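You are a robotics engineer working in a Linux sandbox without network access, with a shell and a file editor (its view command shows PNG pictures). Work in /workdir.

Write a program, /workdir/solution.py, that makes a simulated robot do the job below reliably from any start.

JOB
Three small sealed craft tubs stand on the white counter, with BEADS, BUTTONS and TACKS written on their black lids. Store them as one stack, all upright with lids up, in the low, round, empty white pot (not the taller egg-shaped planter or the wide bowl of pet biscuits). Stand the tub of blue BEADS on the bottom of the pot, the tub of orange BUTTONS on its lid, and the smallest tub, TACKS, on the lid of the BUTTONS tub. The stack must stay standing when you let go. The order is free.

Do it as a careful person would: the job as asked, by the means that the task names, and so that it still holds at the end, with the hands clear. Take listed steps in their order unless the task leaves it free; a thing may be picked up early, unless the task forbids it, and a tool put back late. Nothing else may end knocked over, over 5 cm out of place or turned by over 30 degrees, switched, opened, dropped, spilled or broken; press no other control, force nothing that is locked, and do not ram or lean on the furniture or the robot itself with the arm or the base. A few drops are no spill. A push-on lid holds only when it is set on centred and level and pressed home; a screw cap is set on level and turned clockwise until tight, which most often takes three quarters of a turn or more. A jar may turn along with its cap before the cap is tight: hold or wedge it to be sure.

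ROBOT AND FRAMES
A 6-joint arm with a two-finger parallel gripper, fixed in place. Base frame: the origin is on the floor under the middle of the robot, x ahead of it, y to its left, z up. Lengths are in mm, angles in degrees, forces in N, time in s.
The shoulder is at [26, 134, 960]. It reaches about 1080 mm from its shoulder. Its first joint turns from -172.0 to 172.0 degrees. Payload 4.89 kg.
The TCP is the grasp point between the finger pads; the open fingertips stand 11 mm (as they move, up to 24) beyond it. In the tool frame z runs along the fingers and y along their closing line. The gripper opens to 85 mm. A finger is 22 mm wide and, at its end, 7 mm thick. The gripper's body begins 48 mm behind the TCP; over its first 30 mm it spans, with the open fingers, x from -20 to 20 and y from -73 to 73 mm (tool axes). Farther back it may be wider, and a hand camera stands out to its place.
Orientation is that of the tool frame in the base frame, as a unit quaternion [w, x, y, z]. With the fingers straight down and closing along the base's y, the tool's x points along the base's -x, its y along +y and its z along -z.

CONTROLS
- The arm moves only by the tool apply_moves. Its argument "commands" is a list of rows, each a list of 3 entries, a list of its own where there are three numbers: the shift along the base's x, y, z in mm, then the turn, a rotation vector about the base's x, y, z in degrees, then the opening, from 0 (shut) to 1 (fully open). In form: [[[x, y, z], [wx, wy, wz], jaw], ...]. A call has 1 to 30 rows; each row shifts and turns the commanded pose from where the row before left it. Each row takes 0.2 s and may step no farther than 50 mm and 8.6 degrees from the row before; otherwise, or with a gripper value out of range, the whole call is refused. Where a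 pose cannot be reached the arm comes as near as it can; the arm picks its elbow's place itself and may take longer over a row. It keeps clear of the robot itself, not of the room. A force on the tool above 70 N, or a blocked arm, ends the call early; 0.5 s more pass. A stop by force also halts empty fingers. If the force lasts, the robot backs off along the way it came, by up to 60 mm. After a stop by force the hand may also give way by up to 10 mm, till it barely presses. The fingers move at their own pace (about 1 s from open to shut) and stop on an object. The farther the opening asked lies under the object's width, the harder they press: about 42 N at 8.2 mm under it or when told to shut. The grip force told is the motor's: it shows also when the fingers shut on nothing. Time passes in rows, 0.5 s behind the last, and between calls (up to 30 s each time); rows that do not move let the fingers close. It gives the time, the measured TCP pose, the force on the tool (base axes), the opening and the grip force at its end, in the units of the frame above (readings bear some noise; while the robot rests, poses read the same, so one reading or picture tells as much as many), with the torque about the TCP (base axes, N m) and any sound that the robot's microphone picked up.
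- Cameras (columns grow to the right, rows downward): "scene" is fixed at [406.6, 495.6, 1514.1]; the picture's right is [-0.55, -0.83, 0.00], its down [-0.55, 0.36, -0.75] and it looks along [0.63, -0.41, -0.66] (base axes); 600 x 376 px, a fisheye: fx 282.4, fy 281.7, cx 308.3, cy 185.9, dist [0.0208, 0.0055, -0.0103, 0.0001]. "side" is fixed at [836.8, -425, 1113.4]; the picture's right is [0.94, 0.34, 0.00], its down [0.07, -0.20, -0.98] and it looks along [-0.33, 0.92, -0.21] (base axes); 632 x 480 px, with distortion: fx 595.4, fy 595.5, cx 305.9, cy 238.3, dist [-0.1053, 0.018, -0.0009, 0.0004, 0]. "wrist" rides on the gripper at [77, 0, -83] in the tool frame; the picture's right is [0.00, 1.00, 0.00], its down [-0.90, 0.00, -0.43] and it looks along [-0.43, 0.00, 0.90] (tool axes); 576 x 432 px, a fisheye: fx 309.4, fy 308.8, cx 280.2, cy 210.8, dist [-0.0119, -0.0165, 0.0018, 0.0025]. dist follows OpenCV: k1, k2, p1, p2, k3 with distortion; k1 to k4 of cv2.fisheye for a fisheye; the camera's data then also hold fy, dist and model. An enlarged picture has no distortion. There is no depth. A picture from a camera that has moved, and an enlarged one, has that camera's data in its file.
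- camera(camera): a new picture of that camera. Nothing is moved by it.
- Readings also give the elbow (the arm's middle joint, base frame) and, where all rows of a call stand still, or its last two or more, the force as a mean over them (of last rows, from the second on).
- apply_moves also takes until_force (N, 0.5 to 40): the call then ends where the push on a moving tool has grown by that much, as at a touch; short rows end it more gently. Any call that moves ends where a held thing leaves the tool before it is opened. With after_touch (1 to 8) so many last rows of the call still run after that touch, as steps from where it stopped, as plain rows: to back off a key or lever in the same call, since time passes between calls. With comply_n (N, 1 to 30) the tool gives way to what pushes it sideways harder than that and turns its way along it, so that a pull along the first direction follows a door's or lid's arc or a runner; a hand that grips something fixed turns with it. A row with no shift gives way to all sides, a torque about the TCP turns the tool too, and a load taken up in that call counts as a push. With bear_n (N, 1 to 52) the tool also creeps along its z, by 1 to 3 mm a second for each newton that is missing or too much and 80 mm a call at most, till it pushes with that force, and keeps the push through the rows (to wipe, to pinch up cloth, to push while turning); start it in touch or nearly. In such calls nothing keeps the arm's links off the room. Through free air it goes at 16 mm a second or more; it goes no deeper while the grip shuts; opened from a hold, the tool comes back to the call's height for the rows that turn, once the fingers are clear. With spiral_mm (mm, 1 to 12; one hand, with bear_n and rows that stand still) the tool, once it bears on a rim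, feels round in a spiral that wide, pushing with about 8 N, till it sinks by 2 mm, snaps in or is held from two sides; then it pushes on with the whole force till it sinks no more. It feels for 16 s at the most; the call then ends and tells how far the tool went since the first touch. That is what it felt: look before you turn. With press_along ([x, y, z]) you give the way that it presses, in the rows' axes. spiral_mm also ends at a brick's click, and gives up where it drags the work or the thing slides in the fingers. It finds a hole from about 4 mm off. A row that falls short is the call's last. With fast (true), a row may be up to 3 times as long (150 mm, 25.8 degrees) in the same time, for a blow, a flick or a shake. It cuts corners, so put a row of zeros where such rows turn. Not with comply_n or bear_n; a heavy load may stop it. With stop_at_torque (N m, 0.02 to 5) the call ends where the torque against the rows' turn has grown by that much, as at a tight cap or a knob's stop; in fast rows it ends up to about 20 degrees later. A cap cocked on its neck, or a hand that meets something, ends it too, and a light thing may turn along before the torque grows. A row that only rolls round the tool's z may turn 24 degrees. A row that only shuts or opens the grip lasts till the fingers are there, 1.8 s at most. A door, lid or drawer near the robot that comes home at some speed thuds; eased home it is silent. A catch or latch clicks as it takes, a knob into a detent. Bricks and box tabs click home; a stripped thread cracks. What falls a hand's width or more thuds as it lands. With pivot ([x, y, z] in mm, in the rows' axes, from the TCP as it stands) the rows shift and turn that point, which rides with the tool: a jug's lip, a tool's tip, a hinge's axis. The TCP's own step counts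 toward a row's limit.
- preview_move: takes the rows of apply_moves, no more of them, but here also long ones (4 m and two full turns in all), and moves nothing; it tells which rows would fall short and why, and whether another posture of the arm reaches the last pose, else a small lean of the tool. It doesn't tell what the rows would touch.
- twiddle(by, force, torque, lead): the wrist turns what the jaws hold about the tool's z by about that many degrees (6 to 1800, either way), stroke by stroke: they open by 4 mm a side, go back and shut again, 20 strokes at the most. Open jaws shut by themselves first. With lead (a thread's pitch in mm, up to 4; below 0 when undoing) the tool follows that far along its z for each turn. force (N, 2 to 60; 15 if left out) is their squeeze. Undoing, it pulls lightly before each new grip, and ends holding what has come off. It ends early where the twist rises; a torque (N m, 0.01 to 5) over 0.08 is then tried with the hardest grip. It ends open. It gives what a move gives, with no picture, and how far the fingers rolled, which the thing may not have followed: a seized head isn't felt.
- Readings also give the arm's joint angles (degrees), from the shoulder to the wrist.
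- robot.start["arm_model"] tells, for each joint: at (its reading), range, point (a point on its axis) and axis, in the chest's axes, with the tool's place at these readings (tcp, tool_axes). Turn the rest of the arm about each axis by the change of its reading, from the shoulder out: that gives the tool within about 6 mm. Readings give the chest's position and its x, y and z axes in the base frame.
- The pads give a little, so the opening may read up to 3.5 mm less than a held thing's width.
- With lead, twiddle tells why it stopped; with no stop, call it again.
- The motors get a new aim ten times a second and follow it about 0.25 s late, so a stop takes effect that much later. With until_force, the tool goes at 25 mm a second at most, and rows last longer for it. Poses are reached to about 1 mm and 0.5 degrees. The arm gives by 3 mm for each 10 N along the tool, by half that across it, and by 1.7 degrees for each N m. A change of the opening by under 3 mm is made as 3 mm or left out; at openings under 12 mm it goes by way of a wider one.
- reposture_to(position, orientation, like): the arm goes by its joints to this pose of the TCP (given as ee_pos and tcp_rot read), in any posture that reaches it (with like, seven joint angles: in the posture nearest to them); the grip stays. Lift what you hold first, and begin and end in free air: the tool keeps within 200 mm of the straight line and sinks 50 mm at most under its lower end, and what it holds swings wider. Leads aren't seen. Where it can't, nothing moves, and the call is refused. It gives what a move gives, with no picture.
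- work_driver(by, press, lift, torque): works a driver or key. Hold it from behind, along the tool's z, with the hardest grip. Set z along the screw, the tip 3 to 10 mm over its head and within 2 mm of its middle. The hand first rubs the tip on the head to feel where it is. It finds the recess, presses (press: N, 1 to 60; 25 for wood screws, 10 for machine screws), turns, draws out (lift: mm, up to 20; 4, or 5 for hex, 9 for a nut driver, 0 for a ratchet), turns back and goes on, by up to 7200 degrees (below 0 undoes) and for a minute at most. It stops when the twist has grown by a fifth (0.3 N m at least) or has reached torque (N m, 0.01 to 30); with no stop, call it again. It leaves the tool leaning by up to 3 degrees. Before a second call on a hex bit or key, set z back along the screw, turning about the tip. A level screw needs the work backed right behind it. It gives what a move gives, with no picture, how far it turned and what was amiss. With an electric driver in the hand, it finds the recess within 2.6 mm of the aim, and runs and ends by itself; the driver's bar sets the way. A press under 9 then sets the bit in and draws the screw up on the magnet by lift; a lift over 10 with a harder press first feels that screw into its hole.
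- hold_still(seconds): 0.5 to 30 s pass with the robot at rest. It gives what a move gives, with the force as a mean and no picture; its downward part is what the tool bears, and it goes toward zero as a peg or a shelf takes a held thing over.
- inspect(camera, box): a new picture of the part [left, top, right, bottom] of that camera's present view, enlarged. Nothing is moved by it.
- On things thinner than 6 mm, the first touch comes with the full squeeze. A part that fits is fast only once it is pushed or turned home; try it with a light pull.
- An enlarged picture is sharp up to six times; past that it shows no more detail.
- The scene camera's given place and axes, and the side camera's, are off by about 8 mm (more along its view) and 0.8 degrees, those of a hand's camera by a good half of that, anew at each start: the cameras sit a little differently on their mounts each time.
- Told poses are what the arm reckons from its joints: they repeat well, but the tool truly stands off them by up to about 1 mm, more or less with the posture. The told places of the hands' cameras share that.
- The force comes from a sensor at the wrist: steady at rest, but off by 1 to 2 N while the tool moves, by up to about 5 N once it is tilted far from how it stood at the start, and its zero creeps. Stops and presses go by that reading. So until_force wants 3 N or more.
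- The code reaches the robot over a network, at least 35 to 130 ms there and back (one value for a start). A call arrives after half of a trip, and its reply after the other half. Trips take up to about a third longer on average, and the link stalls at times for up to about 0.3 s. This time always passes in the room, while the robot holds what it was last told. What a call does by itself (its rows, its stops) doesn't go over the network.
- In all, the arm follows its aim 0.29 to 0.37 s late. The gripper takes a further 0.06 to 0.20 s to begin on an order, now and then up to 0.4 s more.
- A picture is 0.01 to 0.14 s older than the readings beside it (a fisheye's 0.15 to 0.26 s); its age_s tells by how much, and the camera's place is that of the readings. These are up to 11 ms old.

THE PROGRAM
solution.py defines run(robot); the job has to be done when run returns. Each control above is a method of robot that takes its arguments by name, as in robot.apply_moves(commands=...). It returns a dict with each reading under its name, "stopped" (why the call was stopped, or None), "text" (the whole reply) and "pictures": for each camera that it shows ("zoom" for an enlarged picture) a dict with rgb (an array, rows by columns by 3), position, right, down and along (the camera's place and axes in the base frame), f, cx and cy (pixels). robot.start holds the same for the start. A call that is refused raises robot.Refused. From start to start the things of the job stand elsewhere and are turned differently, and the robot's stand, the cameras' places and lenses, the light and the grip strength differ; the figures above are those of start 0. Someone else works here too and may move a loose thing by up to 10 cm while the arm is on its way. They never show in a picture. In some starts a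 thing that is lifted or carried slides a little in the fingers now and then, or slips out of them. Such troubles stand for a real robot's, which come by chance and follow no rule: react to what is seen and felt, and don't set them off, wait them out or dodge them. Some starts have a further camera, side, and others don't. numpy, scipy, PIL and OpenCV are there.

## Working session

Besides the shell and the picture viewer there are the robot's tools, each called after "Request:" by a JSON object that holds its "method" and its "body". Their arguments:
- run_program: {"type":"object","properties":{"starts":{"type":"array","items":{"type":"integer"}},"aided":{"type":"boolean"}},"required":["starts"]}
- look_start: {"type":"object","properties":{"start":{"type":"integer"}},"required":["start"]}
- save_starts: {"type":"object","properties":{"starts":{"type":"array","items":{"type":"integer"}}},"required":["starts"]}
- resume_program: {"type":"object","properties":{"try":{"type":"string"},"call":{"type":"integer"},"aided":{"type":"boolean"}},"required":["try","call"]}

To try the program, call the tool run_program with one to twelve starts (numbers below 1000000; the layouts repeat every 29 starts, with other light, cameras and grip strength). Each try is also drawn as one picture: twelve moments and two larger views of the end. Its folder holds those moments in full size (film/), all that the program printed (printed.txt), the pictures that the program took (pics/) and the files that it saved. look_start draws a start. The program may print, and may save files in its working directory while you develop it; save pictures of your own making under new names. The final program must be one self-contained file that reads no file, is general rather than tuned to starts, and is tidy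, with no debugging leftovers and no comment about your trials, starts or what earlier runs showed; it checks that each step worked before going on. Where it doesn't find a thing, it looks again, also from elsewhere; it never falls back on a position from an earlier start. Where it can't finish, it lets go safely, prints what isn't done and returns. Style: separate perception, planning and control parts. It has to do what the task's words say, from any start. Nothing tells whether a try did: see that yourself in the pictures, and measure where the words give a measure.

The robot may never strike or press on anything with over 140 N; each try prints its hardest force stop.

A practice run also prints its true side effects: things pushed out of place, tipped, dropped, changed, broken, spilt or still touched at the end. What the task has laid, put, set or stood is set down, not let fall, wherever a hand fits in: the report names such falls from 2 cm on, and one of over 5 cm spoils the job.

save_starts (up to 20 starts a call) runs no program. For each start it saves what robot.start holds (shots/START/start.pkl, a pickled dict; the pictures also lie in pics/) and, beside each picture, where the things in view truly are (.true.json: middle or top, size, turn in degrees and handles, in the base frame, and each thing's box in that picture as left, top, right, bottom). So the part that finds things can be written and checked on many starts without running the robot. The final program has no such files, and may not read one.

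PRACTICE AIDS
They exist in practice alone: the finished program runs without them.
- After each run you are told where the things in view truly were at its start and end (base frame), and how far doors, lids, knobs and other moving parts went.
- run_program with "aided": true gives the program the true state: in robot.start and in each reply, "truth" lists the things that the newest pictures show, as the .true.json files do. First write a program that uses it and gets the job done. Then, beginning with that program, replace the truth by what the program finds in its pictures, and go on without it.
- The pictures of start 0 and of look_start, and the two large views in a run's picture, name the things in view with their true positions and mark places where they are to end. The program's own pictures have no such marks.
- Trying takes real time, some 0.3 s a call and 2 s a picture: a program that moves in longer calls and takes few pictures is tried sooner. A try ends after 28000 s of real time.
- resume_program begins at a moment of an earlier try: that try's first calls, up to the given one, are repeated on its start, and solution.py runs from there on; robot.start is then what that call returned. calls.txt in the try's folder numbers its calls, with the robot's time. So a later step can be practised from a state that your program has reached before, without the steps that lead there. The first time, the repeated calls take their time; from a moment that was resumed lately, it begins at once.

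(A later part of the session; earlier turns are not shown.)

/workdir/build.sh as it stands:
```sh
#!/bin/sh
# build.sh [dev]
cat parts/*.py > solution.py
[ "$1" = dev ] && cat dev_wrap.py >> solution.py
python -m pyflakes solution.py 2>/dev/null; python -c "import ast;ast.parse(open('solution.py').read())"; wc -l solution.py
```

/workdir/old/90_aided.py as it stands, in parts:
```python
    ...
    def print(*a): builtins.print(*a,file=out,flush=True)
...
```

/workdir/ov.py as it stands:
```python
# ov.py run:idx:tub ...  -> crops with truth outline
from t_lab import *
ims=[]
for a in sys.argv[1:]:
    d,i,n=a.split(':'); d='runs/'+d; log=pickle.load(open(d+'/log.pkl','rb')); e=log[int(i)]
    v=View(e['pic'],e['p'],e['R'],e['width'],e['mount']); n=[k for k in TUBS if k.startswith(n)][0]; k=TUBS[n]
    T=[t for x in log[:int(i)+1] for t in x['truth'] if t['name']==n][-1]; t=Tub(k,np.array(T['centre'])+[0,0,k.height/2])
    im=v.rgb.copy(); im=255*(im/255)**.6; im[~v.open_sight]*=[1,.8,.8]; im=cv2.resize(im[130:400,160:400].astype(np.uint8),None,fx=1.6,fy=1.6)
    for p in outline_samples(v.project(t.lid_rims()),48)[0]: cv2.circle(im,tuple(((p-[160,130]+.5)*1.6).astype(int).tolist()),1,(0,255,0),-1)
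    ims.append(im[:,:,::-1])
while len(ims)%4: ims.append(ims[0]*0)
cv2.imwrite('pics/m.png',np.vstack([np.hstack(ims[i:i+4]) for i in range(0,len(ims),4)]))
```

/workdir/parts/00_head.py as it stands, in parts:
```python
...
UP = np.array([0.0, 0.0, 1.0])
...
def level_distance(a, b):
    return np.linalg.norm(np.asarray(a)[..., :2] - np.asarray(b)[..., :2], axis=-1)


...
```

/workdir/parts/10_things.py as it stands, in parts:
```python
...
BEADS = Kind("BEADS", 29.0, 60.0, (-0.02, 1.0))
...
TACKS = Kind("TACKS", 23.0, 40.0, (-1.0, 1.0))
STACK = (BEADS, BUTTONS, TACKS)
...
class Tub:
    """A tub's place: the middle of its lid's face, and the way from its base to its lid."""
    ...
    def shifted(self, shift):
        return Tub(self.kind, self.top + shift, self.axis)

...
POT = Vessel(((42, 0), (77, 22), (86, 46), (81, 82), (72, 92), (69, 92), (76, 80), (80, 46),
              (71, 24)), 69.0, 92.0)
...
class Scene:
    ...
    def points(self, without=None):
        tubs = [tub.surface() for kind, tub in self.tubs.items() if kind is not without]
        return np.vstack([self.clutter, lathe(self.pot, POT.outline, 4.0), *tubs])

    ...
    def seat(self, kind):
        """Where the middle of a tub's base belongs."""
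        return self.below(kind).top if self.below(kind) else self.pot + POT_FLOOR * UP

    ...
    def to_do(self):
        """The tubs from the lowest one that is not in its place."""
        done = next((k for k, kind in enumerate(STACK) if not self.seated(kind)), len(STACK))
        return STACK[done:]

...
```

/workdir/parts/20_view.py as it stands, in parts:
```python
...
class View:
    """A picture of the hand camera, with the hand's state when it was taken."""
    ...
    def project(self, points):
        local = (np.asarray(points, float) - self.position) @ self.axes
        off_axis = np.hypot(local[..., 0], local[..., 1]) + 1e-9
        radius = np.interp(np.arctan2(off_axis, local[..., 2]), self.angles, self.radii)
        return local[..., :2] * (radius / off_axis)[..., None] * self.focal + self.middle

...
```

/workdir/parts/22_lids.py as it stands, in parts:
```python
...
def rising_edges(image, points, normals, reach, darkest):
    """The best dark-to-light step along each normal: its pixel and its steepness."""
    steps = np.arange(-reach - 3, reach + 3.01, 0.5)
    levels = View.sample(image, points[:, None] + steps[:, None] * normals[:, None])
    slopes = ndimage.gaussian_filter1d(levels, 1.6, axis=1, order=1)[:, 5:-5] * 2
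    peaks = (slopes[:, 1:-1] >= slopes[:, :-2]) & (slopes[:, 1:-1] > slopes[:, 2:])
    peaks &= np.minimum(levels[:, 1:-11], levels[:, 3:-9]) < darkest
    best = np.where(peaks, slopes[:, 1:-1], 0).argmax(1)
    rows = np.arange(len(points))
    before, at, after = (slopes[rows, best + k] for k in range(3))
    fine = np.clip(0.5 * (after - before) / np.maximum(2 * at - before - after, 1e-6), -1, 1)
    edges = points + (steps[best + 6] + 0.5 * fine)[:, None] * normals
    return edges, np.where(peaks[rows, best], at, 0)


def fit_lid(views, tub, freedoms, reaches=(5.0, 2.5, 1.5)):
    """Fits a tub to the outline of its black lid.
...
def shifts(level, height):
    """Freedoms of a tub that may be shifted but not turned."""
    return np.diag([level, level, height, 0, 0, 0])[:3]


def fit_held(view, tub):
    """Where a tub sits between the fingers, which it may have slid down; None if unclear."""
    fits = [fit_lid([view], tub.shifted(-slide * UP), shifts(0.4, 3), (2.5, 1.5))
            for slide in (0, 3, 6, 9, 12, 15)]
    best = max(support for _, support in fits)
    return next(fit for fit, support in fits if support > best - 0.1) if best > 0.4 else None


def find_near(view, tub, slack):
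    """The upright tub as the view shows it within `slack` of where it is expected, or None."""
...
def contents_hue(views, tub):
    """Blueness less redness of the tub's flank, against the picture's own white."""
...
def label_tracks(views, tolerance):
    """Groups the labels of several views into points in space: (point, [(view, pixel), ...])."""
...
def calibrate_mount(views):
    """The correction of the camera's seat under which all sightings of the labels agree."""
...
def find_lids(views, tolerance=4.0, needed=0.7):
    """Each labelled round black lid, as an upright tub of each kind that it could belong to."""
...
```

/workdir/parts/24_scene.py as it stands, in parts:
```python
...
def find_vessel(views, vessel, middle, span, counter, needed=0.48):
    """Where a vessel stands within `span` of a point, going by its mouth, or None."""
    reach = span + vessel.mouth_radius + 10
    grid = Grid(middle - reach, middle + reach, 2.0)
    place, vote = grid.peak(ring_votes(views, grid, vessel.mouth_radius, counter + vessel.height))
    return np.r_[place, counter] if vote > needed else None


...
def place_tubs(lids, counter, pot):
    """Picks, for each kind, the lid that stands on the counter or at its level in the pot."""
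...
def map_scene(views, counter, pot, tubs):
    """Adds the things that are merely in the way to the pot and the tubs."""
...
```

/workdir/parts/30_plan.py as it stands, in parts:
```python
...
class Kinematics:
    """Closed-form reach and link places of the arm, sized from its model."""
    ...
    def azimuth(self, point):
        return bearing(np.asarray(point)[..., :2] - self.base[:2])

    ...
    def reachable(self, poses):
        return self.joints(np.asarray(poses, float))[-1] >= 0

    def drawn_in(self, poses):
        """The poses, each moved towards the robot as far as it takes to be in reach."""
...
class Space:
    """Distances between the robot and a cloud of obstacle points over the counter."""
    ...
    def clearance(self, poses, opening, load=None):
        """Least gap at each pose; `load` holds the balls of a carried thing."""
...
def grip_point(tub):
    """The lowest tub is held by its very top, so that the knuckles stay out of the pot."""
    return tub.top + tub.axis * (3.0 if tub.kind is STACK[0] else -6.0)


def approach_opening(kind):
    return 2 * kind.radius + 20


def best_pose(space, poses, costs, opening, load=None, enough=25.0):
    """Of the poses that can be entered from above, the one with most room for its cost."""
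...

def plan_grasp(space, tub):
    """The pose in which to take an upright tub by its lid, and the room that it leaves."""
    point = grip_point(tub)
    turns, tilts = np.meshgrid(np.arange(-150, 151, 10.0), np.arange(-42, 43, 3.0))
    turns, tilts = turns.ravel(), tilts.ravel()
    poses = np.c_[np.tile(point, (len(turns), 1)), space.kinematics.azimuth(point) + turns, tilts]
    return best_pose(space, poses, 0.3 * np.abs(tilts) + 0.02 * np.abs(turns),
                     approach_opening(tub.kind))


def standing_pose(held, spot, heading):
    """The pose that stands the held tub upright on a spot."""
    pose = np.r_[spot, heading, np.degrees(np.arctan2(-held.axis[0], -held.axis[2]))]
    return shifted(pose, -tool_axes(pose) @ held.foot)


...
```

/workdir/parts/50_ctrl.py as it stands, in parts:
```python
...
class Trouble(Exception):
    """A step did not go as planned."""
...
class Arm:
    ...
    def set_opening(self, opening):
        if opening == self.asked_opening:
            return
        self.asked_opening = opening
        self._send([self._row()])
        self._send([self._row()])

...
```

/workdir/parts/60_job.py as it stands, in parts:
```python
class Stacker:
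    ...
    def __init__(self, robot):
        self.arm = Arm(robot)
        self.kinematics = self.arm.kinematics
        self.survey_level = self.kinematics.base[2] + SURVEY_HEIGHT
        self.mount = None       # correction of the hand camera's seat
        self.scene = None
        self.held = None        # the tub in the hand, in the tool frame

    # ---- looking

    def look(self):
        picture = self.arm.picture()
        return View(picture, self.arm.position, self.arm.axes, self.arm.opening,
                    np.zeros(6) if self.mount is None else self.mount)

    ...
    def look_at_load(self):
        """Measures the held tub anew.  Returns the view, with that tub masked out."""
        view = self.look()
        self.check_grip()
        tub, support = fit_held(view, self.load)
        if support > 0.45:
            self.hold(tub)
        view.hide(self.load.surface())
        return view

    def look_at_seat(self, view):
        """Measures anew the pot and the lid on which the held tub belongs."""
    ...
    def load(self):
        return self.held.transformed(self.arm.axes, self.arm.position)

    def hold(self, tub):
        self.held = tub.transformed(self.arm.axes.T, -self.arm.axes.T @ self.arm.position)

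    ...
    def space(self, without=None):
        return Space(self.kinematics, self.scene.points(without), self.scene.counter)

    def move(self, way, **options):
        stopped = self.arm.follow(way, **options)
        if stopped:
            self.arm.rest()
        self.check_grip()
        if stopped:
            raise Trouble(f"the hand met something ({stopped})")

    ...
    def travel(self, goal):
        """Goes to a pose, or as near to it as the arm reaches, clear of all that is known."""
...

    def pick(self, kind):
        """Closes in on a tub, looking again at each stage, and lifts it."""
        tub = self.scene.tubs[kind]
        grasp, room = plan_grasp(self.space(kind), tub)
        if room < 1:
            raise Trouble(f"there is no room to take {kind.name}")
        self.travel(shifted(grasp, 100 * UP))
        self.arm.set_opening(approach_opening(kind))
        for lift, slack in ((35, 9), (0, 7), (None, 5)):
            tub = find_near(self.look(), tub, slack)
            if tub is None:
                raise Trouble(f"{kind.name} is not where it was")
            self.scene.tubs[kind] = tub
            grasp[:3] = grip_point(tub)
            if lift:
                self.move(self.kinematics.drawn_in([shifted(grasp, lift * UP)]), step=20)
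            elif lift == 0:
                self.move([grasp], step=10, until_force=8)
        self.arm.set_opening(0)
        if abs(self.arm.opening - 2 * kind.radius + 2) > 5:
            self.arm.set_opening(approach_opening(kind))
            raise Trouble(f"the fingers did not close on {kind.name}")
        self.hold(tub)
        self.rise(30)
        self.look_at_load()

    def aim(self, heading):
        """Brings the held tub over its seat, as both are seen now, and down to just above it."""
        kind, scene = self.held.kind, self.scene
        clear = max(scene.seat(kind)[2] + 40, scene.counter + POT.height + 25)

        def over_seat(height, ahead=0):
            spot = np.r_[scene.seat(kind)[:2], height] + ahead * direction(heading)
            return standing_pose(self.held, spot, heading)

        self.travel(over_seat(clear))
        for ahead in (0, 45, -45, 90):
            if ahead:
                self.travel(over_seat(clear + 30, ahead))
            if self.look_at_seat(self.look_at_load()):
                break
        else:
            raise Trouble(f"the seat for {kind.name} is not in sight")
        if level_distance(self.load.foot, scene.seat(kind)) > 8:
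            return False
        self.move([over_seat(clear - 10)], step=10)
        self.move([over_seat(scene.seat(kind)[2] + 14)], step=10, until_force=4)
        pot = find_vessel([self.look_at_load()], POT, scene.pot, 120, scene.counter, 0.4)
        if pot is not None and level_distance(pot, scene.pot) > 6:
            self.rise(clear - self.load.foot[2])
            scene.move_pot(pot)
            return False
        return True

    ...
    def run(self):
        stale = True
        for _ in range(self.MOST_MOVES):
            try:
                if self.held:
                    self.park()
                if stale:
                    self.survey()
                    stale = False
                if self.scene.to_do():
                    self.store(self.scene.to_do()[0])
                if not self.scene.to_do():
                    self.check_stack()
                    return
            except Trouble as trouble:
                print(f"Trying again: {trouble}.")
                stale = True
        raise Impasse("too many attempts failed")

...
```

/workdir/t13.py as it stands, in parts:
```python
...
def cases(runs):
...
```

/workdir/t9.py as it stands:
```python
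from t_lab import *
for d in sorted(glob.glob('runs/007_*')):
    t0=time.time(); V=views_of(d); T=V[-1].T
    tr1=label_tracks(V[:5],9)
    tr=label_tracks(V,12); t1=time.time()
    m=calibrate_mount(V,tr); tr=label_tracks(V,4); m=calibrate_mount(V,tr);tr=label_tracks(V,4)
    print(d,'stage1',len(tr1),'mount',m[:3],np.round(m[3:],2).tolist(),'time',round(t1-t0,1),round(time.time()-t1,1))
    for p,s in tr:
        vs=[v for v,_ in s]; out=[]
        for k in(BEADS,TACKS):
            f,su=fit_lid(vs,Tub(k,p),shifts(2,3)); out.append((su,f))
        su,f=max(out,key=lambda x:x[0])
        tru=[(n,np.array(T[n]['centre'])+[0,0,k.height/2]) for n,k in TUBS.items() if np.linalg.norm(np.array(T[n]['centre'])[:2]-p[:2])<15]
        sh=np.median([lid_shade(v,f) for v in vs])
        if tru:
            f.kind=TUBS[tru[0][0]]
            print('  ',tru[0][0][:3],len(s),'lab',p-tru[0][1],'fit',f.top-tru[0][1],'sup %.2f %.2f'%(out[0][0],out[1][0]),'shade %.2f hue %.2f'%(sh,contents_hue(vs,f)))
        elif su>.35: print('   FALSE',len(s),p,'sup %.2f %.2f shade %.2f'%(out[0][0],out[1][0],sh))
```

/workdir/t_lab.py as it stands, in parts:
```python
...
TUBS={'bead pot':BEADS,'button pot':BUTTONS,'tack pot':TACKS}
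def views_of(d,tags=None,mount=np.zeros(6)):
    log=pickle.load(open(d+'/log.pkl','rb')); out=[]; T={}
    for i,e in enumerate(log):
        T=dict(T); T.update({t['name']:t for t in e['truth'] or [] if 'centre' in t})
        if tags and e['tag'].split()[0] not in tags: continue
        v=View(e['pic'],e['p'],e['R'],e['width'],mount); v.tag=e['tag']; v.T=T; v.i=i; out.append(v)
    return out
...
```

```bash
cd /workdir && sed -i 's/levels\[:, 3:-9\]) < darkest$/levels[:, 3:-9]) < darkest[:, None]/' parts/22_lids.py && python t13.py 008 009 && cat > t14.py <<'EOF'
from t13 import *
for d,i,v,t in cases(['runs/009_start39','runs/009_start33','runs/009_start38']):
    if v.opening<60 and ((d[-2:],i) in (('39',58),('33',32),('38',28),('38',29),('38',74))):
        print(d,i,[ (round(float(f.top[2]-t.top[2]),1),round(s,2)) for f,s in [fit_lid([v],t.shifted(-sl*UP),shifts(.4,3),(2.5,1.5)) for sl in(-9,-6,-3,0,3,6,9)]])
EOF
python t14.py; python t9.py | awk '/FALSE/{f=($(NF-3)>$(NF-2)?$(NF-3):$(NF-2)); print "false",f} /hue/{print $1,$(NF-5),$(NF-4)}' 2>&1 | tr '\n' ';' | cut -c1-900
```

```text
near 184 mean [-0.2  0.5 -0.1] sd [1.3 1.  0.8] max [2.9 2.6 1.8]
held 200 mean [-0.3  0.6 -0.3] sd [1.1 0.9 0.8] max [2.7 2.6 2.2]
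bad 0
009_start39 58 [(9.0, 0.0), (6.0, 0.0), (-0.8, 1.0), (-0.8, 1.0), (-0.3, 0.53), (-3.3, 0.62), (-9.0, 0.0)]
009_start33 32 [(9.0, 0.0), (6.0, 0.0), (-0.7, 1.0), (-0.7, 1.0), (-0.8, 1.0), (-4.4, 0.49), (-9.0, 0.0)]
009_start38 28 [(7.7, 0.33), (8.2, 0.39), (0.2, 0.98), (0.2, 0.98), (0.2, 0.98), (-9.5, 0.4), (-14.2, 0.5)]
009_start38 29 [(13.7, 0.27), (2.9, 0.34), (0.6, 1.0), (0.6, 1.0), (-3.6, 0.24), (-6.8, 0.33), (-10.9, 0.37)]
009_start38 74 [(3.7, 0.41), (5.8, 0.74), (1.0, 0.78), (1.0, 0.75), (1.0, 0.75), (-5.7, 0.24), (-12.9, 0.33)]Traceback (most recent call last):
  File "/workdir/t9.py", line 6, in <module>
    m=calibrate_mount(V,tr); tr=label_tracks(V,4); m=calibrate_mount(V,tr);tr=label_tracks(V,4)
TypeError: calibrate_mount() takes 1 positional argument but 2 were given
```

```bash
cd /workdir && cat > t9.py <<'EOF'
from t_lab import *
tru=[];fal=[];hue={n:[] for n in TUBS}
for d in sorted(glob.glob('runs/00[789]_*')):
    V=views_of(d)[:12]; T=V[-1].T; calibrate_mount(V); got=set()
    for p,s in label_tracks(V,4):
        vs=[v for v,_ in s]; n=[n for n in TUBS if n in T and level_distance(T[n]['centre'],p)<15]
        for k in(BEADS,TACKS):
            f,su=fit_lid(vs,Tub(k,p),shifts(2,0))
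            if n and TUBS[n[0]].radius==k.radius: tru.append(su); got.add(n[0]); f.kind=TUBS[n[0]]; hue[n[0]].append(contents_hue(vs,f))
            else: fal.append(su)
    if len(got)<3: print(d,got)
np.set_printoptions(precision=2)
print(np.sort(tru)[:8],np.sort(fal)[-8:]); print({n:(round(min(h),2),round(max(h),2)) for n,h in hue.items()})
EOF
python t9.py
python - <<'EOF'
s=open('parts/60_job.py').read()
s=s.replace('''        tub, support = fit_held(view, self.load)
        if support > 0.45:
            self.hold(tub)
''','''        self.hold(fit_held(view, self.load) or self.load)
''')
old=s[s.index("    def pick("):s.index("        self.arm.set_opening(0)")]
s=s.replace(old,'''    def pick(self, kind):
        """Closes in on a tub, looking again on the way, and lifts it."""
        tub = self.scene.tubs[kind]
        grasp, room = plan_grasp(self.space(kind), tub, self.setbacks[kind])
        if room < 1:
            raise Trouble(f"there is no room to take {kind.name}")
        self.travel(shifted(grasp, 100 * UP))
        self.arm.set_opening(approach_opening(kind))
        for lift, pace in ((35, dict(step=20)), (0, dict(step=10, until_force=8))):
            tub = find_near(self.look(), tub, 9)
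            if tub is None:
                raise Trouble(f"{kind.name} is not where it was")
            self.scene.tubs[kind] = tub
            grasp[:3] = grip_point(tub)
            self.move(self.kinematics.drawn_in([shifted(grasp, lift * UP)]), **pace)
''')
old=s[s.index("        self.travel(over_seat(clear))"):s.index("        self.move([over_seat(scene.seat(kind)[2] + 14)]")]
s=s.replace(old,'''        planned = scene.seat(kind)
        for height, ahead in ((0, 0), (20, 45), (20, -45), (60, 90)):
            self.travel(over_seat(clear + height, ahead))
            if self.look_at_seat(self.look_at_load()):
                break
        else:
            raise Trouble(f"the seat for {kind.name} is not in sight")
        if level_distance(planned, scene.seat(kind)) > 10:
            return False
        self.move([over_seat(clear - 10)], step=10)
''')
s=s.replace('''        self.held = None        # the tub in the hand, in the tool frame
''','''        self.held = None        # the tub in the hand, in the tool frame
        self.setbacks = dict.fromkeys(STACK, 0)
''')
s=s.replace('''                stale = True
        raise''','''                stale = True
                self.setbacks[(self.scene and self.scene.to_do() or STACK)[0]] += 1
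        raise''')
open('parts/60_job.py','w').write(s)
s=open('parts/30_plan.py').read()
old=s[s.index("def plan_grasp"):s.index("def standing_pose")]
s=s.replace(old,'''def plan_grasp(space, tub, setbacks):
    """The pose in which to take an upright tub by its lid, and the room that it leaves.

    After repeated setbacks it favours other sides of the tub.
    """
    point = grip_point(tub)
    turns, tilts = np.meshgrid(np.arange(-150, 151, 10.0), np.arange(-42, 43, 3.0))
    turns, tilts = turns.ravel(), tilts.ravel()
    poses = np.c_[np.tile(point, (len(turns), 1)), space.kinematics.azimuth(point) + turns, tilts]
    costs = 0.3 * np.abs(tilts) + 0.5 * np.maximum(tilts - 24, 0)   # the lid must stay in sight
    if setbacks < 2:
        costs += 0.02 * np.abs(turns)
    else:
        costs += 0.08 * np.abs(turns - (60, -60, 120, -120, 0)[(setbacks - 2) % 5])
    return best_pose(space, poses, costs, approach_opening(tub.kind))


''')
open('parts/30_plan.py','w').write(s)
EOF
./build.sh dev
```

```text
[0.92 0.94 0.94 0.94 0.95 0.95 0.95 0.95] [0.48 0.49 0.49 0.49 0.49 0.49 0.5  0.5 ]
{'bead pot': (0.04, 0.13), 'button pot': (-0.16, -0.04), 'tack pot': (-0.04, 0.1)}
1272 solution.py
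```

Request:
{"method": "run_program", "body": {"starts": [39,47,33,38,31,34,37,43,44,45], "aided": true}}

```text
start 39: the program ran to its end; ended at 305 s after 209 calls; force stops 0; side effects: none; picture: runs/010_start39/film.png
truly, at the start (base frame, mm): bead pot middle [949.0, 444.0, 800.0], turned -126.0 degrees; button pot middle [686.0, 363.0, 795.0], turned -92.0 degrees; tack pot middle [1032.0, 98.0, 790.0], turned -100.0 degrees
truly, at the end (base frame, mm): bead pot middle [548.0, 434.0, 805.0], turned -105.0 degrees; button pot middle [547.0, 435.0, 860.0], turned 5.0 degrees; tack pot middle [546.0, 433.0, 905.0], turned -33.0 degrees; glazed pot middle [548.0, 435.0, 816.0], turned -45.0 degrees; round planter middle [725.0, 513.0, 845.0], turned -45.0 degrees; pet biscuit middle [407.0, 625.0, 780.0], turned -45.0 degrees; speckled bowl middle [382.0, 651.0, 809.0], turned -45.0 degrees; pet biscuit middle [356.0, 625.0, 780.0], turned -135.0 degrees; pet biscuit middle [382.0, 651.0, 780.0], turned -45.0 degrees; pet biscuit middle [407.0, 676.0, 780.0], turned 45.0 degrees; cookie middle [617.0, 770.0, 839.0], turned -45.0 degrees; cookie middle [678.0, 760.0, 839.0], turned 55.0 degrees; cookie box lid middle [682.0, 787.0, 877.0], turned to -0.0 degrees (shut 0.0, open 110.0); pet biscuit middle [356.0, 676.0, 780.0], turned 135.0 degrees; cookie middle [738.0, 751.0, 839.0], turned 155.0 degrees; cookie box middle [682.0, 789.0, 849.0], turned -9.0 degrees
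truly, parts that move: cookie box lid turns from 0 (shut) to 110 (open) degrees: -0 at the start, -0 to -0 on the way, -0 at the end; remote up button slides from 0 (shut) to 3 (open) mm: -0 at the start, -0 to -0 on the way, -0 at the end; remote down button slides from 0 (shut) to 3 (open) mm: -0 at the start, -0 to -0 on the way, -0 at the end; litter bin lid turns from 0 (shut) to 80 (open) degrees: -0 at the start, -0 to -0 on the way, -0 at the end
Trying again: BEADS slipped out of the fingers.
BEADS, BUTTONS and TACKS stand as one stack in the pot.

start 47: the program ran to its end; ended at 317 s after 208 calls; force stops 0; side effects: none; picture: runs/010_start47/film.png
truly, at the start (base frame, mm): bead pot middle [811.0, -295.0, 800.0], turned -74.0 degrees; button pot middle [588.0, 74.0, 795.0], turned 135.0 degrees; tack pot middle [786.0, -133.0, 790.0], turned -113.0 degrees; bag of glass beads middle [368.0, -177.0, 820.0], turned -115.0 degrees; paper towel roll middle [580.0, -382.0, 918.0], turned -135.0 degrees; key fob middle [438.0, -49.0, 776.0], turned -155.0 degrees; paper towel stand middle [580.0, -382.0, 950.0], turned -95.0 degrees; torch middle [322.0, -357.0, 792.0], turned -73.0 degrees
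truly, at the end (base frame, mm): bead pot middle [753.0, 194.0, 805.0], turned -59.0 degrees; button pot middle [753.0, 193.0, 860.0], turned 147.0 degrees; tack pot middle [752.0, 194.0, 905.0], turned -31.0 degrees; glazed pot middle [753.0, 195.0, 816.0], turned -135.0 degrees; round planter middle [831.0, 18.0, 845.0], turned -135.0 degrees; pet biscuit middle [943.0, 335.0, 780.0], turned -135.0 degrees; speckled bowl middle [969.0, 361.0, 809.0], turned -135.0 degrees; pet biscuit middle [943.0, 386.0, 780.0], turned 135.0 degrees; pet biscuit middle [969.0, 361.0, 780.0], turned -135.0 degrees; pet biscuit middle [994.0, 335.0, 780.0], turned -45.0 degrees; cookie middle [1087.0, 125.0, 839.0], turned -135.0 degrees; cookie middle [1078.0, 65.0, 839.0], turned -35.0 degrees; cookie box lid middle [1105.0, 61.0, 877.0], turned to -0.0 degrees (shut 0.0, open 110.0); pet biscuit middle [994.0, 386.0, 780.0], turned 45.0 degrees; cookie middle [1068.0, 5.0, 839.0], turned 65.0 degrees
truly, parts that move: cookie box lid turns from 0 (shut) to 110 (open) degrees: -0 at the start, -0 to -0 on the way, -0 at the end; remote down button slides from 0 (shut) to 3 (open) mm: -0 at the start, -0 to -0 on the way, -0 at the end; remote up button slides from 0 (shut) to 3 (open) mm: -0 at the start, -0 to -0 on the way, -0 at the end; litter bin lid turns from 0 (shut) to 80 (open) degrees: -0 at the start, -0 to -0 on the way, -0 at the end; cookie box lid turns from 0 (shut) to 110 (open) degrees: -0 at the start, -0 to -0 on the way, -0 at the end; cookie box lid turns from 0 (shut) to 110 (open) degrees: -0 at the start, -0 to -0 on the way, -0 at the end; litter bin clasp turns from 0 (shut) to 80 (open) degrees: -0 at the start, -0 to -0 on the way, -0 at the end
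Trying again: BEADS is not where it was.
Trying again: BEADS slipped out of the fingers.
BEADS, BUTTONS and TACKS stand as one stack in the pot.

start 33: the program ran to its end; ended at 256 s after 172 calls; force stops 0; side effects: none; picture: runs/010_start33/film.png
truly, at the start (base frame, mm): bead pot middle [654.0, 395.0, 800.0], turned 23.0 degrees; glazed pot top [513.0, 470.0, 775.0], turned -45.0 degrees; button pot middle [692.0, 220.0, 795.0], turned -50.0 degrees; tack pot middle [943.0, 445.0, 790.0], turned 110.0 degrees; glazed pot middle [513.0, 470.0, 816.0], turned -45.0 degrees; key fob middle [757.0, 156.0, 776.0], turned -65.0 degrees
truly, at the end (base frame, mm): bead pot middle [514.0, 468.0, 805.0], turned 38.0 degrees; button pot middle [514.0, 468.0, 860.0], turned 37.0 degrees; tack pot middle [513.0, 467.0, 905.0], turned 140.0 degrees; glazed pot middle [513.0, 470.0, 816.0], turned -45.0 degrees; round planter middle [689.0, 548.0, 845.0], turned -45.0 degrees; pet biscuit middle [372.0, 661.0, 780.0], turned -45.0 degrees; speckled bowl middle [346.0, 686.0, 809.0], turned -45.0 degrees; pet biscuit middle [321.0, 661.0, 780.0], turned -135.0 degrees; pet biscuit middle [346.0, 686.0, 780.0], turned -45.0 degrees; pet biscuit middle [372.0, 711.0, 780.0], turned 45.0 degrees; cookie middle [582.0, 805.0, 839.0], turned -45.0 degrees; cookie middle [642.0, 795.0, 839.0], turned 55.0 degrees; cookie box lid middle [647.0, 822.0, 877.0], turned to -0.0 degrees (shut 0.0, open 110.0); pet biscuit middle [321.0, 711.0, 780.0], turned 135.0 degrees; cookie middle [703.0, 786.0, 839.0], turned 155.0 degrees
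truly, parts that move: litter bin lid turns from 0 (shut) to 80 (open) degrees: -0 at the start, -0 to -0 on the way, -0 at the end; cookie box lid turns from 0 (shut) to 110 (open) degrees: -0 at the start, -0 to -0 on the way, -0 at the end; cookie box lid turns from 0 (shut) to 110 (open) degrees: -0 at the start, -0 to -0 on the way, -0 at the end; cookie box lid turns from 0 (shut) to 110 (open) degrees: -0 at the start, -0 to -0 on the way, -0 at the end; litter bin clasp turns from 0 (shut) to 80 (open) degrees: -0 at the start, -0 to -0 on the way, -0 at the end; cookie box lid turns from 0 (shut) to 110 (open) degrees: -0 at the start, -0 to -0 on the way, -0 at the end; remote down button slides from 0 (shut) to 3 (open) mm: -0 at the start, -0 to -0 on the way, -0 at the end
Trying again: BEADS is not where it was.
BEADS, BUTTONS and TACKS stand as one stack in the pot.

start 38: the program ran to its end; ended at 262 s after 176 calls; force stops 0; side effects: none; picture: runs/010_start38/film.png
truly, at the start (base frame, mm): bead pot middle [933.0, 339.0, 800.0], turned -92.0 degrees; button pot middle [703.0, 198.0, 795.0], turned 14.0 degrees; tack pot middle [769.0, 311.0, 790.0], turned -105.0 degrees; pet biscuit middle [321.0, 590.0, 780.0], turned -135.0 degrees; speckled bowl middle [346.0, 615.0, 809.0], turned -45.0 degrees; pet biscuit middle [372.0, 590.0, 780.0], turned -45.0 degrees; pet biscuit middle [346.0, 615.0, 780.0], turned -45.0 degrees; pet biscuit middle [321.0, 641.0, 780.0], turned 135.0 degrees; pet biscuit middle [372.0, 641.0, 780.0], turned 45.0 degrees
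truly, at the end (base frame, mm): bead pot middle [564.0, 327.0, 805.0], turned -75.0 degrees; button pot middle [564.0, 326.0, 860.0], turned 31.0 degrees; tack pot middle [563.0, 326.0, 905.0], turned -102.0 degrees; glazed pot middle [564.0, 329.0, 816.0], turned 128.0 degrees; round planter middle [689.0, 477.0, 845.0], turned -45.0 degrees; key fob middle [757.0, 85.0, 776.0], turned -65.0 degrees; pet biscuit middle [372.0, 590.0, 780.0], turned -45.0 degrees
truly, parts that move: cookie box lid turns from 0 (shut) to 110 (open) degrees: -0 at the start, -0 to -0 on the way, -0 at the end; litter bin lid turns from 0 (shut) to 80 (open) degrees: -0 at the start, -0 to -0 on the way, -0 at the end; litter bin clasp turns from 0 (shut) to 80 (open) degrees: -0 at the start, -0 to -0 on the way, -0 at the end
Trying again: BEADS slipped out of the fingers.
BEADS, BUTTONS and TACKS stand as one stack in the pot.

start 31: the program ran to its end; ended at 197 s after 139 calls; force stops 0; side effects: none; picture: runs/010_start31/film.png
truly, at the start (base frame, mm): bead pot middle [767.0, 329.0, 800.0], turned -160.0 degrees; glazed pot top [519.0, 361.0, 775.0], turned -59.0 degrees; button pot middle [677.0, 215.0, 795.0], turned 14.0 degrees; tack pot middle [993.0, 105.0, 790.0], turned -27.0 degrees; glazed pot middle [519.0, 361.0, 816.0], turned -59.0 degrees; round planter middle [689.0, 478.0, 845.0], turned -45.0 degrees; pet biscuit middle [372.0, 590.0, 780.0], turned -45.0 degrees
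truly, at the end (base frame, mm): bead pot middle [520.0, 360.0, 805.0], turned -117.0 degrees; glazed pot top [519.0, 361.0, 775.0], turned -59.0 degrees; button pot middle [518.0, 359.0, 860.0], turned 34.0 degrees; tack pot middle [518.0, 359.0, 905.0], turned 4.0 degrees; glazed pot middle [519.0, 361.0, 816.0], turned -59.0 degrees; round planter middle [689.0, 478.0, 845.0], turned -45.0 degrees; pet biscuit middle [372.0, 590.0, 780.0], turned -45.0 degrees; speckled bowl middle [346.0, 615.0, 809.0], turned -45.0 degrees; pet biscuit middle [321.0, 590.0, 780.0], turned -135.0 degrees; pet biscuit middle [346.0, 615.0, 780.0], turned -45.0 degrees; pet biscuit middle [372.0, 641.0, 780.0], turned 45.0 degrees; cookie middle [582.0, 734.0, 839.0], turned -45.0 degrees
truly, parts that move: cookie box lid turns from 0 (shut) to 110 (open) degrees: -0 at the start, -0 to -0 on the way, -0 at the end; litter bin lid turns from 0 (shut) to 80 (open) degrees: -0 at the start, -0 to -0 on the way, -0 at the end; litter bin clasp turns from 0 (shut) to 80 (open) degrees: -0 at the start, -0 to -0 on the way, -0 at the end
BEADS, BUTTONS and TACKS stand as one stack in the pot.

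start 34: the program ran to its end; ended at 247 s after 171 calls; force stops 0; side effects: none; picture: runs/010_start34/film.png
truly, at the start (base frame, mm): bead pot middle [970.0, 125.0, 800.0], turned -48.0 degrees; glazed pot top [528.0, 362.0, 775.0], turned -126.0 degrees; button pot middle [697.0, 171.0, 795.0], turned -118.0 degrees; tack pot middle [643.0, 258.0, 790.0], turned -92.0 degrees; key fob middle [757.0, 85.0, 776.0], turned -65.0 degrees; bag of glass beads middle [884.0, 14.0, 820.0], turned -25.0 degrees
truly, at the end (base frame, mm): bead pot middle [529.0, 361.0, 805.0], turned -19.0 degrees; glazed pot top [528.0, 362.0, 775.0], turned -126.0 degrees; button pot middle [529.0, 360.0, 860.0], turned -107.0 degrees; tack pot middle [529.0, 360.0, 905.0], turned -48.0 degrees; glazed pot middle [528.0, 362.0, 816.0], turned -126.0 degrees; round planter middle [689.0, 478.0, 845.0], turned -45.0 degrees; pet biscuit middle [372.0, 590.0, 780.0], turned -45.0 degrees; speckled bowl middle [346.0, 615.0, 809.0], turned -45.0 degrees; pet biscuit middle [321.0, 590.0, 780.0], turned -135.0 degrees; pet biscuit middle [346.0, 615.0, 780.0], turned -45.0 degrees; pet biscuit middle [372.0, 641.0, 780.0], turned 45.0 degrees; cookie middle [582.0, 734.0, 839.0], turned -45.0 degrees; cookie middle [642.0, 725.0, 839.0], turned 55.0 degrees
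truly, parts that move: litter bin lid turns from 0 (shut) to 80 (open) degrees: -0 at the start, -0 to -0 on the way, -0 at the end; litter bin clasp turns from 0 (shut) to 80 (open) degrees: -0 at the start, -0 to -0 on the way, -0 at the end; cookie box lid turns from 0 (shut) to 110 (open) degrees: -0 at the start, -0 to -0 on the way, -0 at the end
Trying again: BUTTONS is not where it was.
BEADS, BUTTONS and TACKS stand as one stack in the pot.

start 37: the program ran to its end; ended at 198 s after 139 calls; force stops 0; side effects: none; picture: runs/010_start37/film.png
truly, at the start (base frame, mm): bead pot middle [510.0, -415.0, 800.0], turned -128.0 degrees; glazed pot top [682.0, -159.0, 775.0], turned -135.0 degrees; button pot middle [540.0, -268.0, 795.0], turned -126.0 degrees; tack pot middle [698.0, -566.0, 790.0], turned -36.0 degrees; glazed pot middle [682.0, -159.0, 816.0], turned -135.0 degrees
truly, at the end (base frame, mm): bead pot middle [682.0, -160.0, 805.0], turned -99.0 degrees; glazed pot top [682.0, -159.0, 775.0], turned -135.0 degrees; button pot middle [682.0, -160.0, 860.0], turned -111.0 degrees; tack pot middle [681.0, -160.0, 905.0], turned -10.0 degrees; glazed pot middle [682.0, -159.0, 816.0], turned -135.0 degrees; round planter middle [760.0, -336.0, 845.0], turned -135.0 degrees; pet biscuit middle [873.0, -18.0, 780.0], turned -135.0 degrees; speckled bowl middle [898.0, 7.0, 809.0], turned -135.0 degrees; pet biscuit middle [873.0, 33.0, 780.0], turned 135.0 degrees; pet biscuit middle [898.0, 7.0, 780.0], turned -135.0 degrees; pet biscuit middle [923.0, -18.0, 780.0], turned -45.0 degrees; cookie middle [1017.0, -228.0, 839.0], turned -135.0 degrees; cookie middle [1007.0, -289.0, 839.0], turned -35.0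 degrees; cookie box lid middle [1035.0, -293.0, 877.0], turned to -0.0 degrees (shut 0.0, open 110.0); pet biscuit middle [923.0, 33.0, 780.0], turned 45.0 degrees; cookie middle [998.0, -349.0, 839.0], turned 65.0 degrees
truly, parts that move: cookie box lid turns from 0 (shut) to 110 (open) degrees: -0 at the start, -0 to -0 on the way, -0 at the end; litter bin lid turns from 0 (shut) to 80 (open) degrees: -0 at the start, -0 to -0 on the way, -0 at the end; litter bin clasp turns from 0 (shut) to 80 (open) degrees: -0 at the start, -0 to -0 on the way, -0 at the end
BEADS, BUTTONS and TACKS stand as one stack in the pot.

start 43: the program ran to its end; ended at 503 s after 349 calls; force stops 0; side effects: none; picture: runs/010_start43/film.png
truly, at the start (base frame, mm): bead pot middle [906.0, 504.0, 800.0], turned -148.0 degrees; glazed pot top [548.0, 435.0, 775.0], turned -45.0 degrees; button pot middle [730.0, 226.0, 795.0], turned 76.0 degrees; tack pot middle [957.0, 410.0, 790.0], turned 27.0 degrees; key fob middle [792.0, 120.0, 776.0], turned -65.0 degrees; glazed pot middle [548.0, 435.0, 816.0], turned -45.0 degrees; yellow basket middle [559.0, 233.0, 657.0], turned -57.0 degrees
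truly, at the end (base frame, mm): bead pot middle [933.0, 573.0, 800.0], turned -141.0 degrees; glazed pot top [548.0, 435.0, 775.0], turned -45.0 degrees; button pot middle [730.0, 226.0, 795.0], turned 76.0 degrees; tack pot middle [957.0, 410.0, 790.0], turned 27.0 degrees; round planter middle [725.0, 513.0, 845.0], turned -45.0 degrees; glazed pot middle [548.0, 435.0, 816.0], turned -45.0 degrees; cookie box lid middle [682.0, 787.0, 877.0], turned to -0.0 degrees (shut 0.0, open 110.0); cookie middle [618.0, 769.0, 839.0], turned -45.0 degrees; cookie middle [678.0, 760.0, 839.0], turned 55.0 degrees; speckled bowl middle [382.0, 651.0, 809.0], turned -45.0 degrees; cookie box middle [682.0, 788.0, 849.0], turned -9.0 degrees; pet biscuit middle [407.0, 625.0, 780.0], turned -45.0 degrees; cookie middle [738.0, 750.0, 839.0], turned 155.0 degrees
truly, parts that move: cookie box lid turns from 0 (shut) to 110 (open) degrees: -0 at the start, -0 to -0 on the way, -0 at the end; remote down button slides from 0 (shut) to 3 (open) mm: -0 at the start, -0 to -0 on the way, -0 at the end; remote up button slides from 0 (shut) to 3 (open) mm: -0 at the start, -0 to -0 on the way, -0 at the end
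Trying again: BEADS is not where it was.
Trying again: BEADS slipped out of the fingers.
Trying again: there is no room to take BEADS.
Trying again: there is no room to take BEADS.
Trying again: there is no room to take BEADS.
Trying again: there is no room to take BEADS.
Trying again: there is no room to take BEADS.
Trying again: there is no room to take BEADS.
Trying again: there is no room to take BEADS.
Trying again: there is no room to take BEADS.
Trying again: there is no room to take BEADS.
Trying again: there is no room to take BEADS.
Trying again: there is no room to take BEADS.
Trying again: there is no room to take BEADS.
Not done, or not confirmed: stacking BEADS, BUTTONS, TACKS in the pot (too many attempts failed).

start 44: the program ran to its end; ended at 331 s after 219 calls; force stops 0; side effects: none; picture: runs/010_start44/film.png
truly, at the start (base frame, mm): bead pot middle [855.0, 445.0, 800.0], turned 86.0 degrees; glazed pot top [601.0, 390.0, 775.0], turned -47.0 degrees; button pot middle [786.0, 291.0, 795.0], turned -153.0 degrees; tack pot middle [824.0, 365.0, 790.0], turned -49.0 degrees; glazed pot middle [601.0, 390.0, 816.0], turned -47.0 degrees; yellow basket middle [559.0, 233.0, 657.0], turned -57.0 degrees
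truly, at the end (base frame, mm): bead pot middle [601.0, 389.0, 805.0], turned -72.0 degrees; glazed pot top [601.0, 390.0, 775.0], turned -47.0 degrees; button pot middle [601.0, 388.0, 860.0], turned -146.0 degrees; tack pot middle [601.0, 388.0, 905.0], turned -68.0 degrees; glazed pot middle [601.0, 390.0, 816.0], turned -47.0 degrees; round planter middle [725.0, 513.0, 845.0], turned -45.0 degrees; pet biscuit middle [407.0, 625.0, 780.0], turned -45.0 degrees; speckled bowl middle [382.0, 651.0, 809.0], turned -45.0 degrees; key fob middle [792.0, 120.0, 776.0], turned -65.0 degrees; cookie middle [678.0, 760.0, 839.0], turned 55.0 degrees
truly, parts that move: cookie box lid turns from 0 (shut) to 110 (open) degrees: -0 at the start, -0 to -0 on the way, -0 at the end; litter bin lid turns from 0 (shut) to 80 (open) degrees: -0 at the start, -0 to -0 on the way, -0 at the end
Trying again: BUTTONS slipped out of the fingers.
BEADS, BUTTONS and TACKS stand as one stack in the pot.

start 45: the program ran to its end; ended at 194 s after 139 calls; force stops 0; side effects: none; picture: runs/010_start45/film.png
truly, at the start (base frame, mm): bead pot middle [848.0, 238.0, 800.0], turned -28.0 degrees; glazed pot top [520.0, 438.0, 775.0], turned -146.0 degrees; button pot middle [738.0, 332.0, 795.0], turned -141.0 degrees; tack pot middle [878.0, 431.0, 790.0], turned 4.0 degrees; glazed pot middle [520.0, 438.0, 816.0], turned -146.0 degrees; round planter middle [689.0, 548.0, 845.0], turned -45.0 degrees; yellow basket middle [523.0, 269.0, 657.0], turned -57.0 degrees; pet biscuit middle [372.0, 661.0, 780.0], turned -45.0 degrees; speckled bowl middle [346.0, 686.0, 809.0], turned -45.0 degrees; pet biscuit middle [321.0, 661.0, 780.0], turned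 -135.0 degrees
truly, at the end (base frame, mm): bead pot middle [520.0, 436.0, 805.0], turned -1.0 degrees; glazed pot top [520.0, 438.0, 775.0], turned -146.0 degrees; button pot middle [519.0, 436.0, 860.0], turned -124.0 degrees; tack pot middle [519.0, 435.0, 905.0], turned 20.0 degrees; glazed pot middle [520.0, 438.0, 816.0], turned -146.0 degrees; round planter middle [689.0, 548.0, 845.0], turned -45.0 degrees; pet biscuit middle [372.0, 661.0, 780.0], turned -45.0 degrees; speckled bowl middle [346.0, 686.0, 809.0], turned -45.0 degrees; pet biscuit middle [321.0, 661.0, 780.0], turned -135.0 degrees; pet biscuit middle [346.0, 686.0, 780.0], turned -45.0 degrees; pet biscuit middle [372.0, 711.0, 780.0], turned 45.0 degrees; cookie middle [582.0, 805.0, 839.0], turned -45.0 degrees; cookie middle [642.0, 795.0, 839.0], turned 55.0 degrees
truly, parts that move: litter bin lid turns from 0 (shut) to 80 (open) degrees: -0 at the start, -0 to -0 on the way, -0 at the end; cookie box lid turns from 0 (shut) to 110 (open) degrees: -0 at the start, -0 to -0 on the way, -0 at the end
BEADS, BUTTONS and TACKS stand as one stack in the pot.
```

```bash
cd /workdir
grep -E 'plan_grasp|!!|look|place_tubs' runs/010_start43/detail.txt | head -16 | sed -E 's/ (gla|but|tac)\[[^]]*\]//g' | cut -c1-160
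cat > t15.py <<'EOF'
from t_lab import *
d='runs/010_start43'; log=pickle.load(open(d+'/log.pkl','rb')); K=Kinematics(pickle.load(open('shots/14/start.pkl','rb')))
V=[View(e['pic'],e['p'],e['R'],e['width'],e['mount']) for e in log[-7:]]
L=find_lids(V); c=769.7; pot=find_vessel(V,POT,np.array([700,400,800.]),550,c); tubs=place_tubs(L,c,pot); sc=map_scene(V,c,pot,tubs)
t=tubs[BEADS]; print(t.top, level_distance(t.top,K.base), sc.ground)
near=sc.clutter[level_distance(sc.clutter,t.top)<120]; print(len(near), level_distance(near,t.top).min(), near[:,2].max())
sp=Space(K,sc.points(BEADS),c)
for tl in range(24,61,3):
    P=np.array([[*grip_point(t),K.azimuth(t.top)+tu,tl] for tu in range(-40,41,10)]); ok=K.reachable(P)&K.reachable(shifted(P,35*UP))
    print(tl,np.where(ok,sp.clearance(P,78),np.nan))
im=log[-4]['pic']['rgb'][:,:,::-1].copy(); v=V[-4]
for p in v.project(near): cv2.circle(im,tuple(p.astype(int).tolist()),0,(0,0,255),-1)
cv2.imwrite('pics/m.png',np.hstack([im,log[-6]['pic']['rgb'][:,:,::-1]]))
EOF
python t15.py
```

```text
  47.4    place_tubs -> (BUT[729.5 227.3 819.7], BEA[904.9 504.4 830.6], TAC[956.5 410.6 811. ])
  47.4    plan_grasp -> ([904.9 504.4 833.6  40.8  21. ], 31.65)
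  65.1  look12 [904.4 504.2 933.6  40.6  21.2] w 78.4 F [0.1, 0.5, -0.4] bea[906. 504. 800.]
  68.2  look13 [905.3 504.5 868.2  40.6  21.2] w 78.4 F [0.1, 0.6, -0.5] bea[940. 565. 800.]
  68.2 !! pick Trouble('BEADS is not where it was') [905.3 504.5 868.2  40.6  21.2] 78.4
  68.2 !! store Trouble('BEADS is not where it was') [905.3 504.5 868.2  40.6  21.2] 78.4
 101.0    place_tubs -> (BUT[729.4 227.4 820.1], BEA[939.4 564.8 830.6], TAC[956.7 410.8 810.3])
 101.0    plan_grasp -> ([939.4 564.8 833.6  52.7  42. ], 16.78)
 115.3  look21 [939.7 565.5 933.5  52.6  42.1] w 78.4 F [-0.1, 1.3, -0.4] bea[940. 565. 800.]
 118.4  look22 [939.6 565.2 867.9  52.9  42.2] w 78.4 F [0.0, 1.5, -0.4] bea[940. 565. 800.]
 126.9 !! pick Trouble('BEADS slipped out of the fingers') [940.8 566.  862.7  52.8  42. ] 0.0
 126.9 !! store Trouble('BEADS slipped out of the fingers') [940.8 566.  862.7  52.8  42. ] 0.0
 160.3    place_tubs -> (BUT[729.5 227.5 819.6], TAC[956.6 411.  810.6], BEA[932.4 573.5 829.9])
 160.3    plan_grasp -> ([932.4 573.5 832.9  53.3  39. ], 0.57)
 160.3 !! pick Trouble('there is no room to take BEADS') [ 781.1  139.2 1199.2  114.8   22.2] 84.8
 160.3 !! store Trouble('there is no room to take BEADS') [ 781.1  139.2 1199.2  114.8   22.2] 84.8
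[932.1 573.1 830.8] 1043.6802263781155 [[549.  434.2 769.7]
 [729.4 227.5 795. ]
 [956.6 410.8 790.8]
 [932.1 573.1 800.8]
 [725.3 512.3 769.7]]
2344 43.071632119348855 837.7
24 [nan nan nan nan nan nan nan nan nan]
27 [nan nan nan nan nan nan nan nan nan]
30 [nan nan nan nan nan nan nan nan nan]
33 [nan nan nan nan nan nan nan nan nan]
36 [nan nan nan nan -6. nan nan nan nan]
39 [  nan   nan   nan -10.6  -9.4  -4.9   0.2   nan   nan]
42 [  nan   nan -21.7 -22.9 -20.2  -5.3   0.2   nan   nan]
45 [  nan   nan -34.1 -35.2 -28.9 -12.1   0.2   7.6   nan]
48 [  nan -44.2 -46.5 -46.7 -36.2 -18.7   0.3   7.6   nan]
51 [  nan -45.5 -44.9 -44.2 -44.2 -20.9   0.5   7.7   nan]
54 [  nan -45.1 -48.2 -46.5 -45.3 -21.2   0.7   7.8   nan]
57 [  nan -41.9 -44.7 -47.2 -46.9 -21.9   0.6   7.7   nan]
60 [  nan -42.4 -42.9 -47.  -47.8 -22.8   0.4   7.6   nan]
```

View /workdir/pics/m.png

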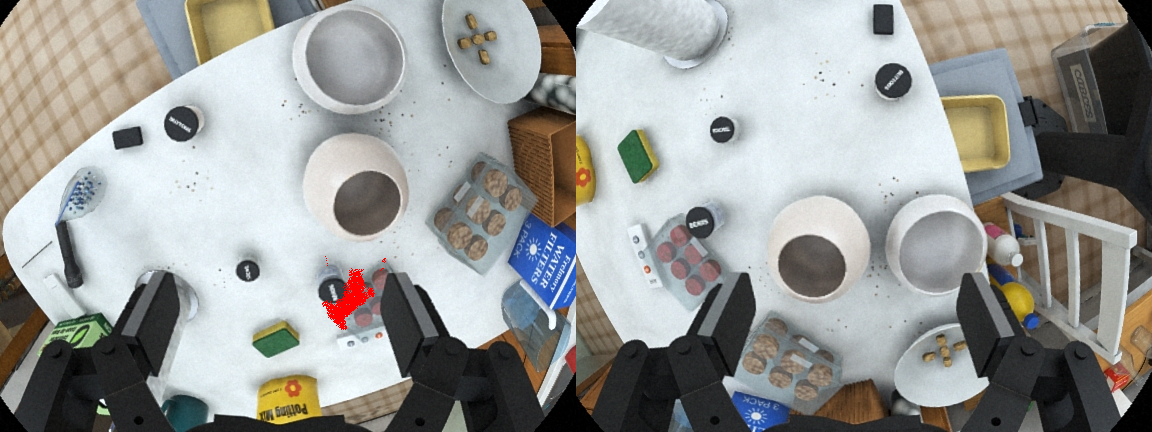

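```bash
cd /workdir && python - <<'EOF'
from t_lab import *
s=pickle.load(open('shots/14/start.pkl','rb')); print(s['arm_model']['range'], s['arm_model']['at']); K=Kinematics(s)
for tl in (0,20,30,40,50,60,70):
    out=[]
    for tu,sg in((0,1),(150,-1),(180,-1)):
        r=np.arange(800,1200,2.); P=np.c_[60+r,0*r,0*r+833,0*r+tu,0*r+sg*tl]; ok=K.reachable(P); out.append(r[ok].max() if ok.any() else None)
    print(tl,out)
EOF
grep -h "joint angles" runs/010_start43/calls.txt | head -2; head -5 runs/010_start43/calls.txt | cut -c1-200
```

```text
[[-170.0, 170.0], [-95.0, 112.0], [0.0, 0.0], [2.0, 164.0], [-66.0, 273.0], [-170.0, 170.0], [-175.0, 175.0]] [-21.88, 7.51, 0.0, 96.49, 103.98, 89.99, -21.89]
0 [np.float64(912.0), np.float64(912.0), None]
20 [np.float64(996.0), np.float64(984.0), None]
30 [np.float64(1028.0), np.float64(1012.0), None]
40 [np.float64(1054.0), np.float64(1032.0), None]
50 [np.float64(1070.0), None, None]
60 [np.float64(1076.0), None, None]
70 [np.float64(1072.0), None, None]
1 2.0 s apply_moves
2 4.2 s apply_moves
3 5.3 s hold_still
4 5.4 s camera
5 7.5 s apply_moves
```

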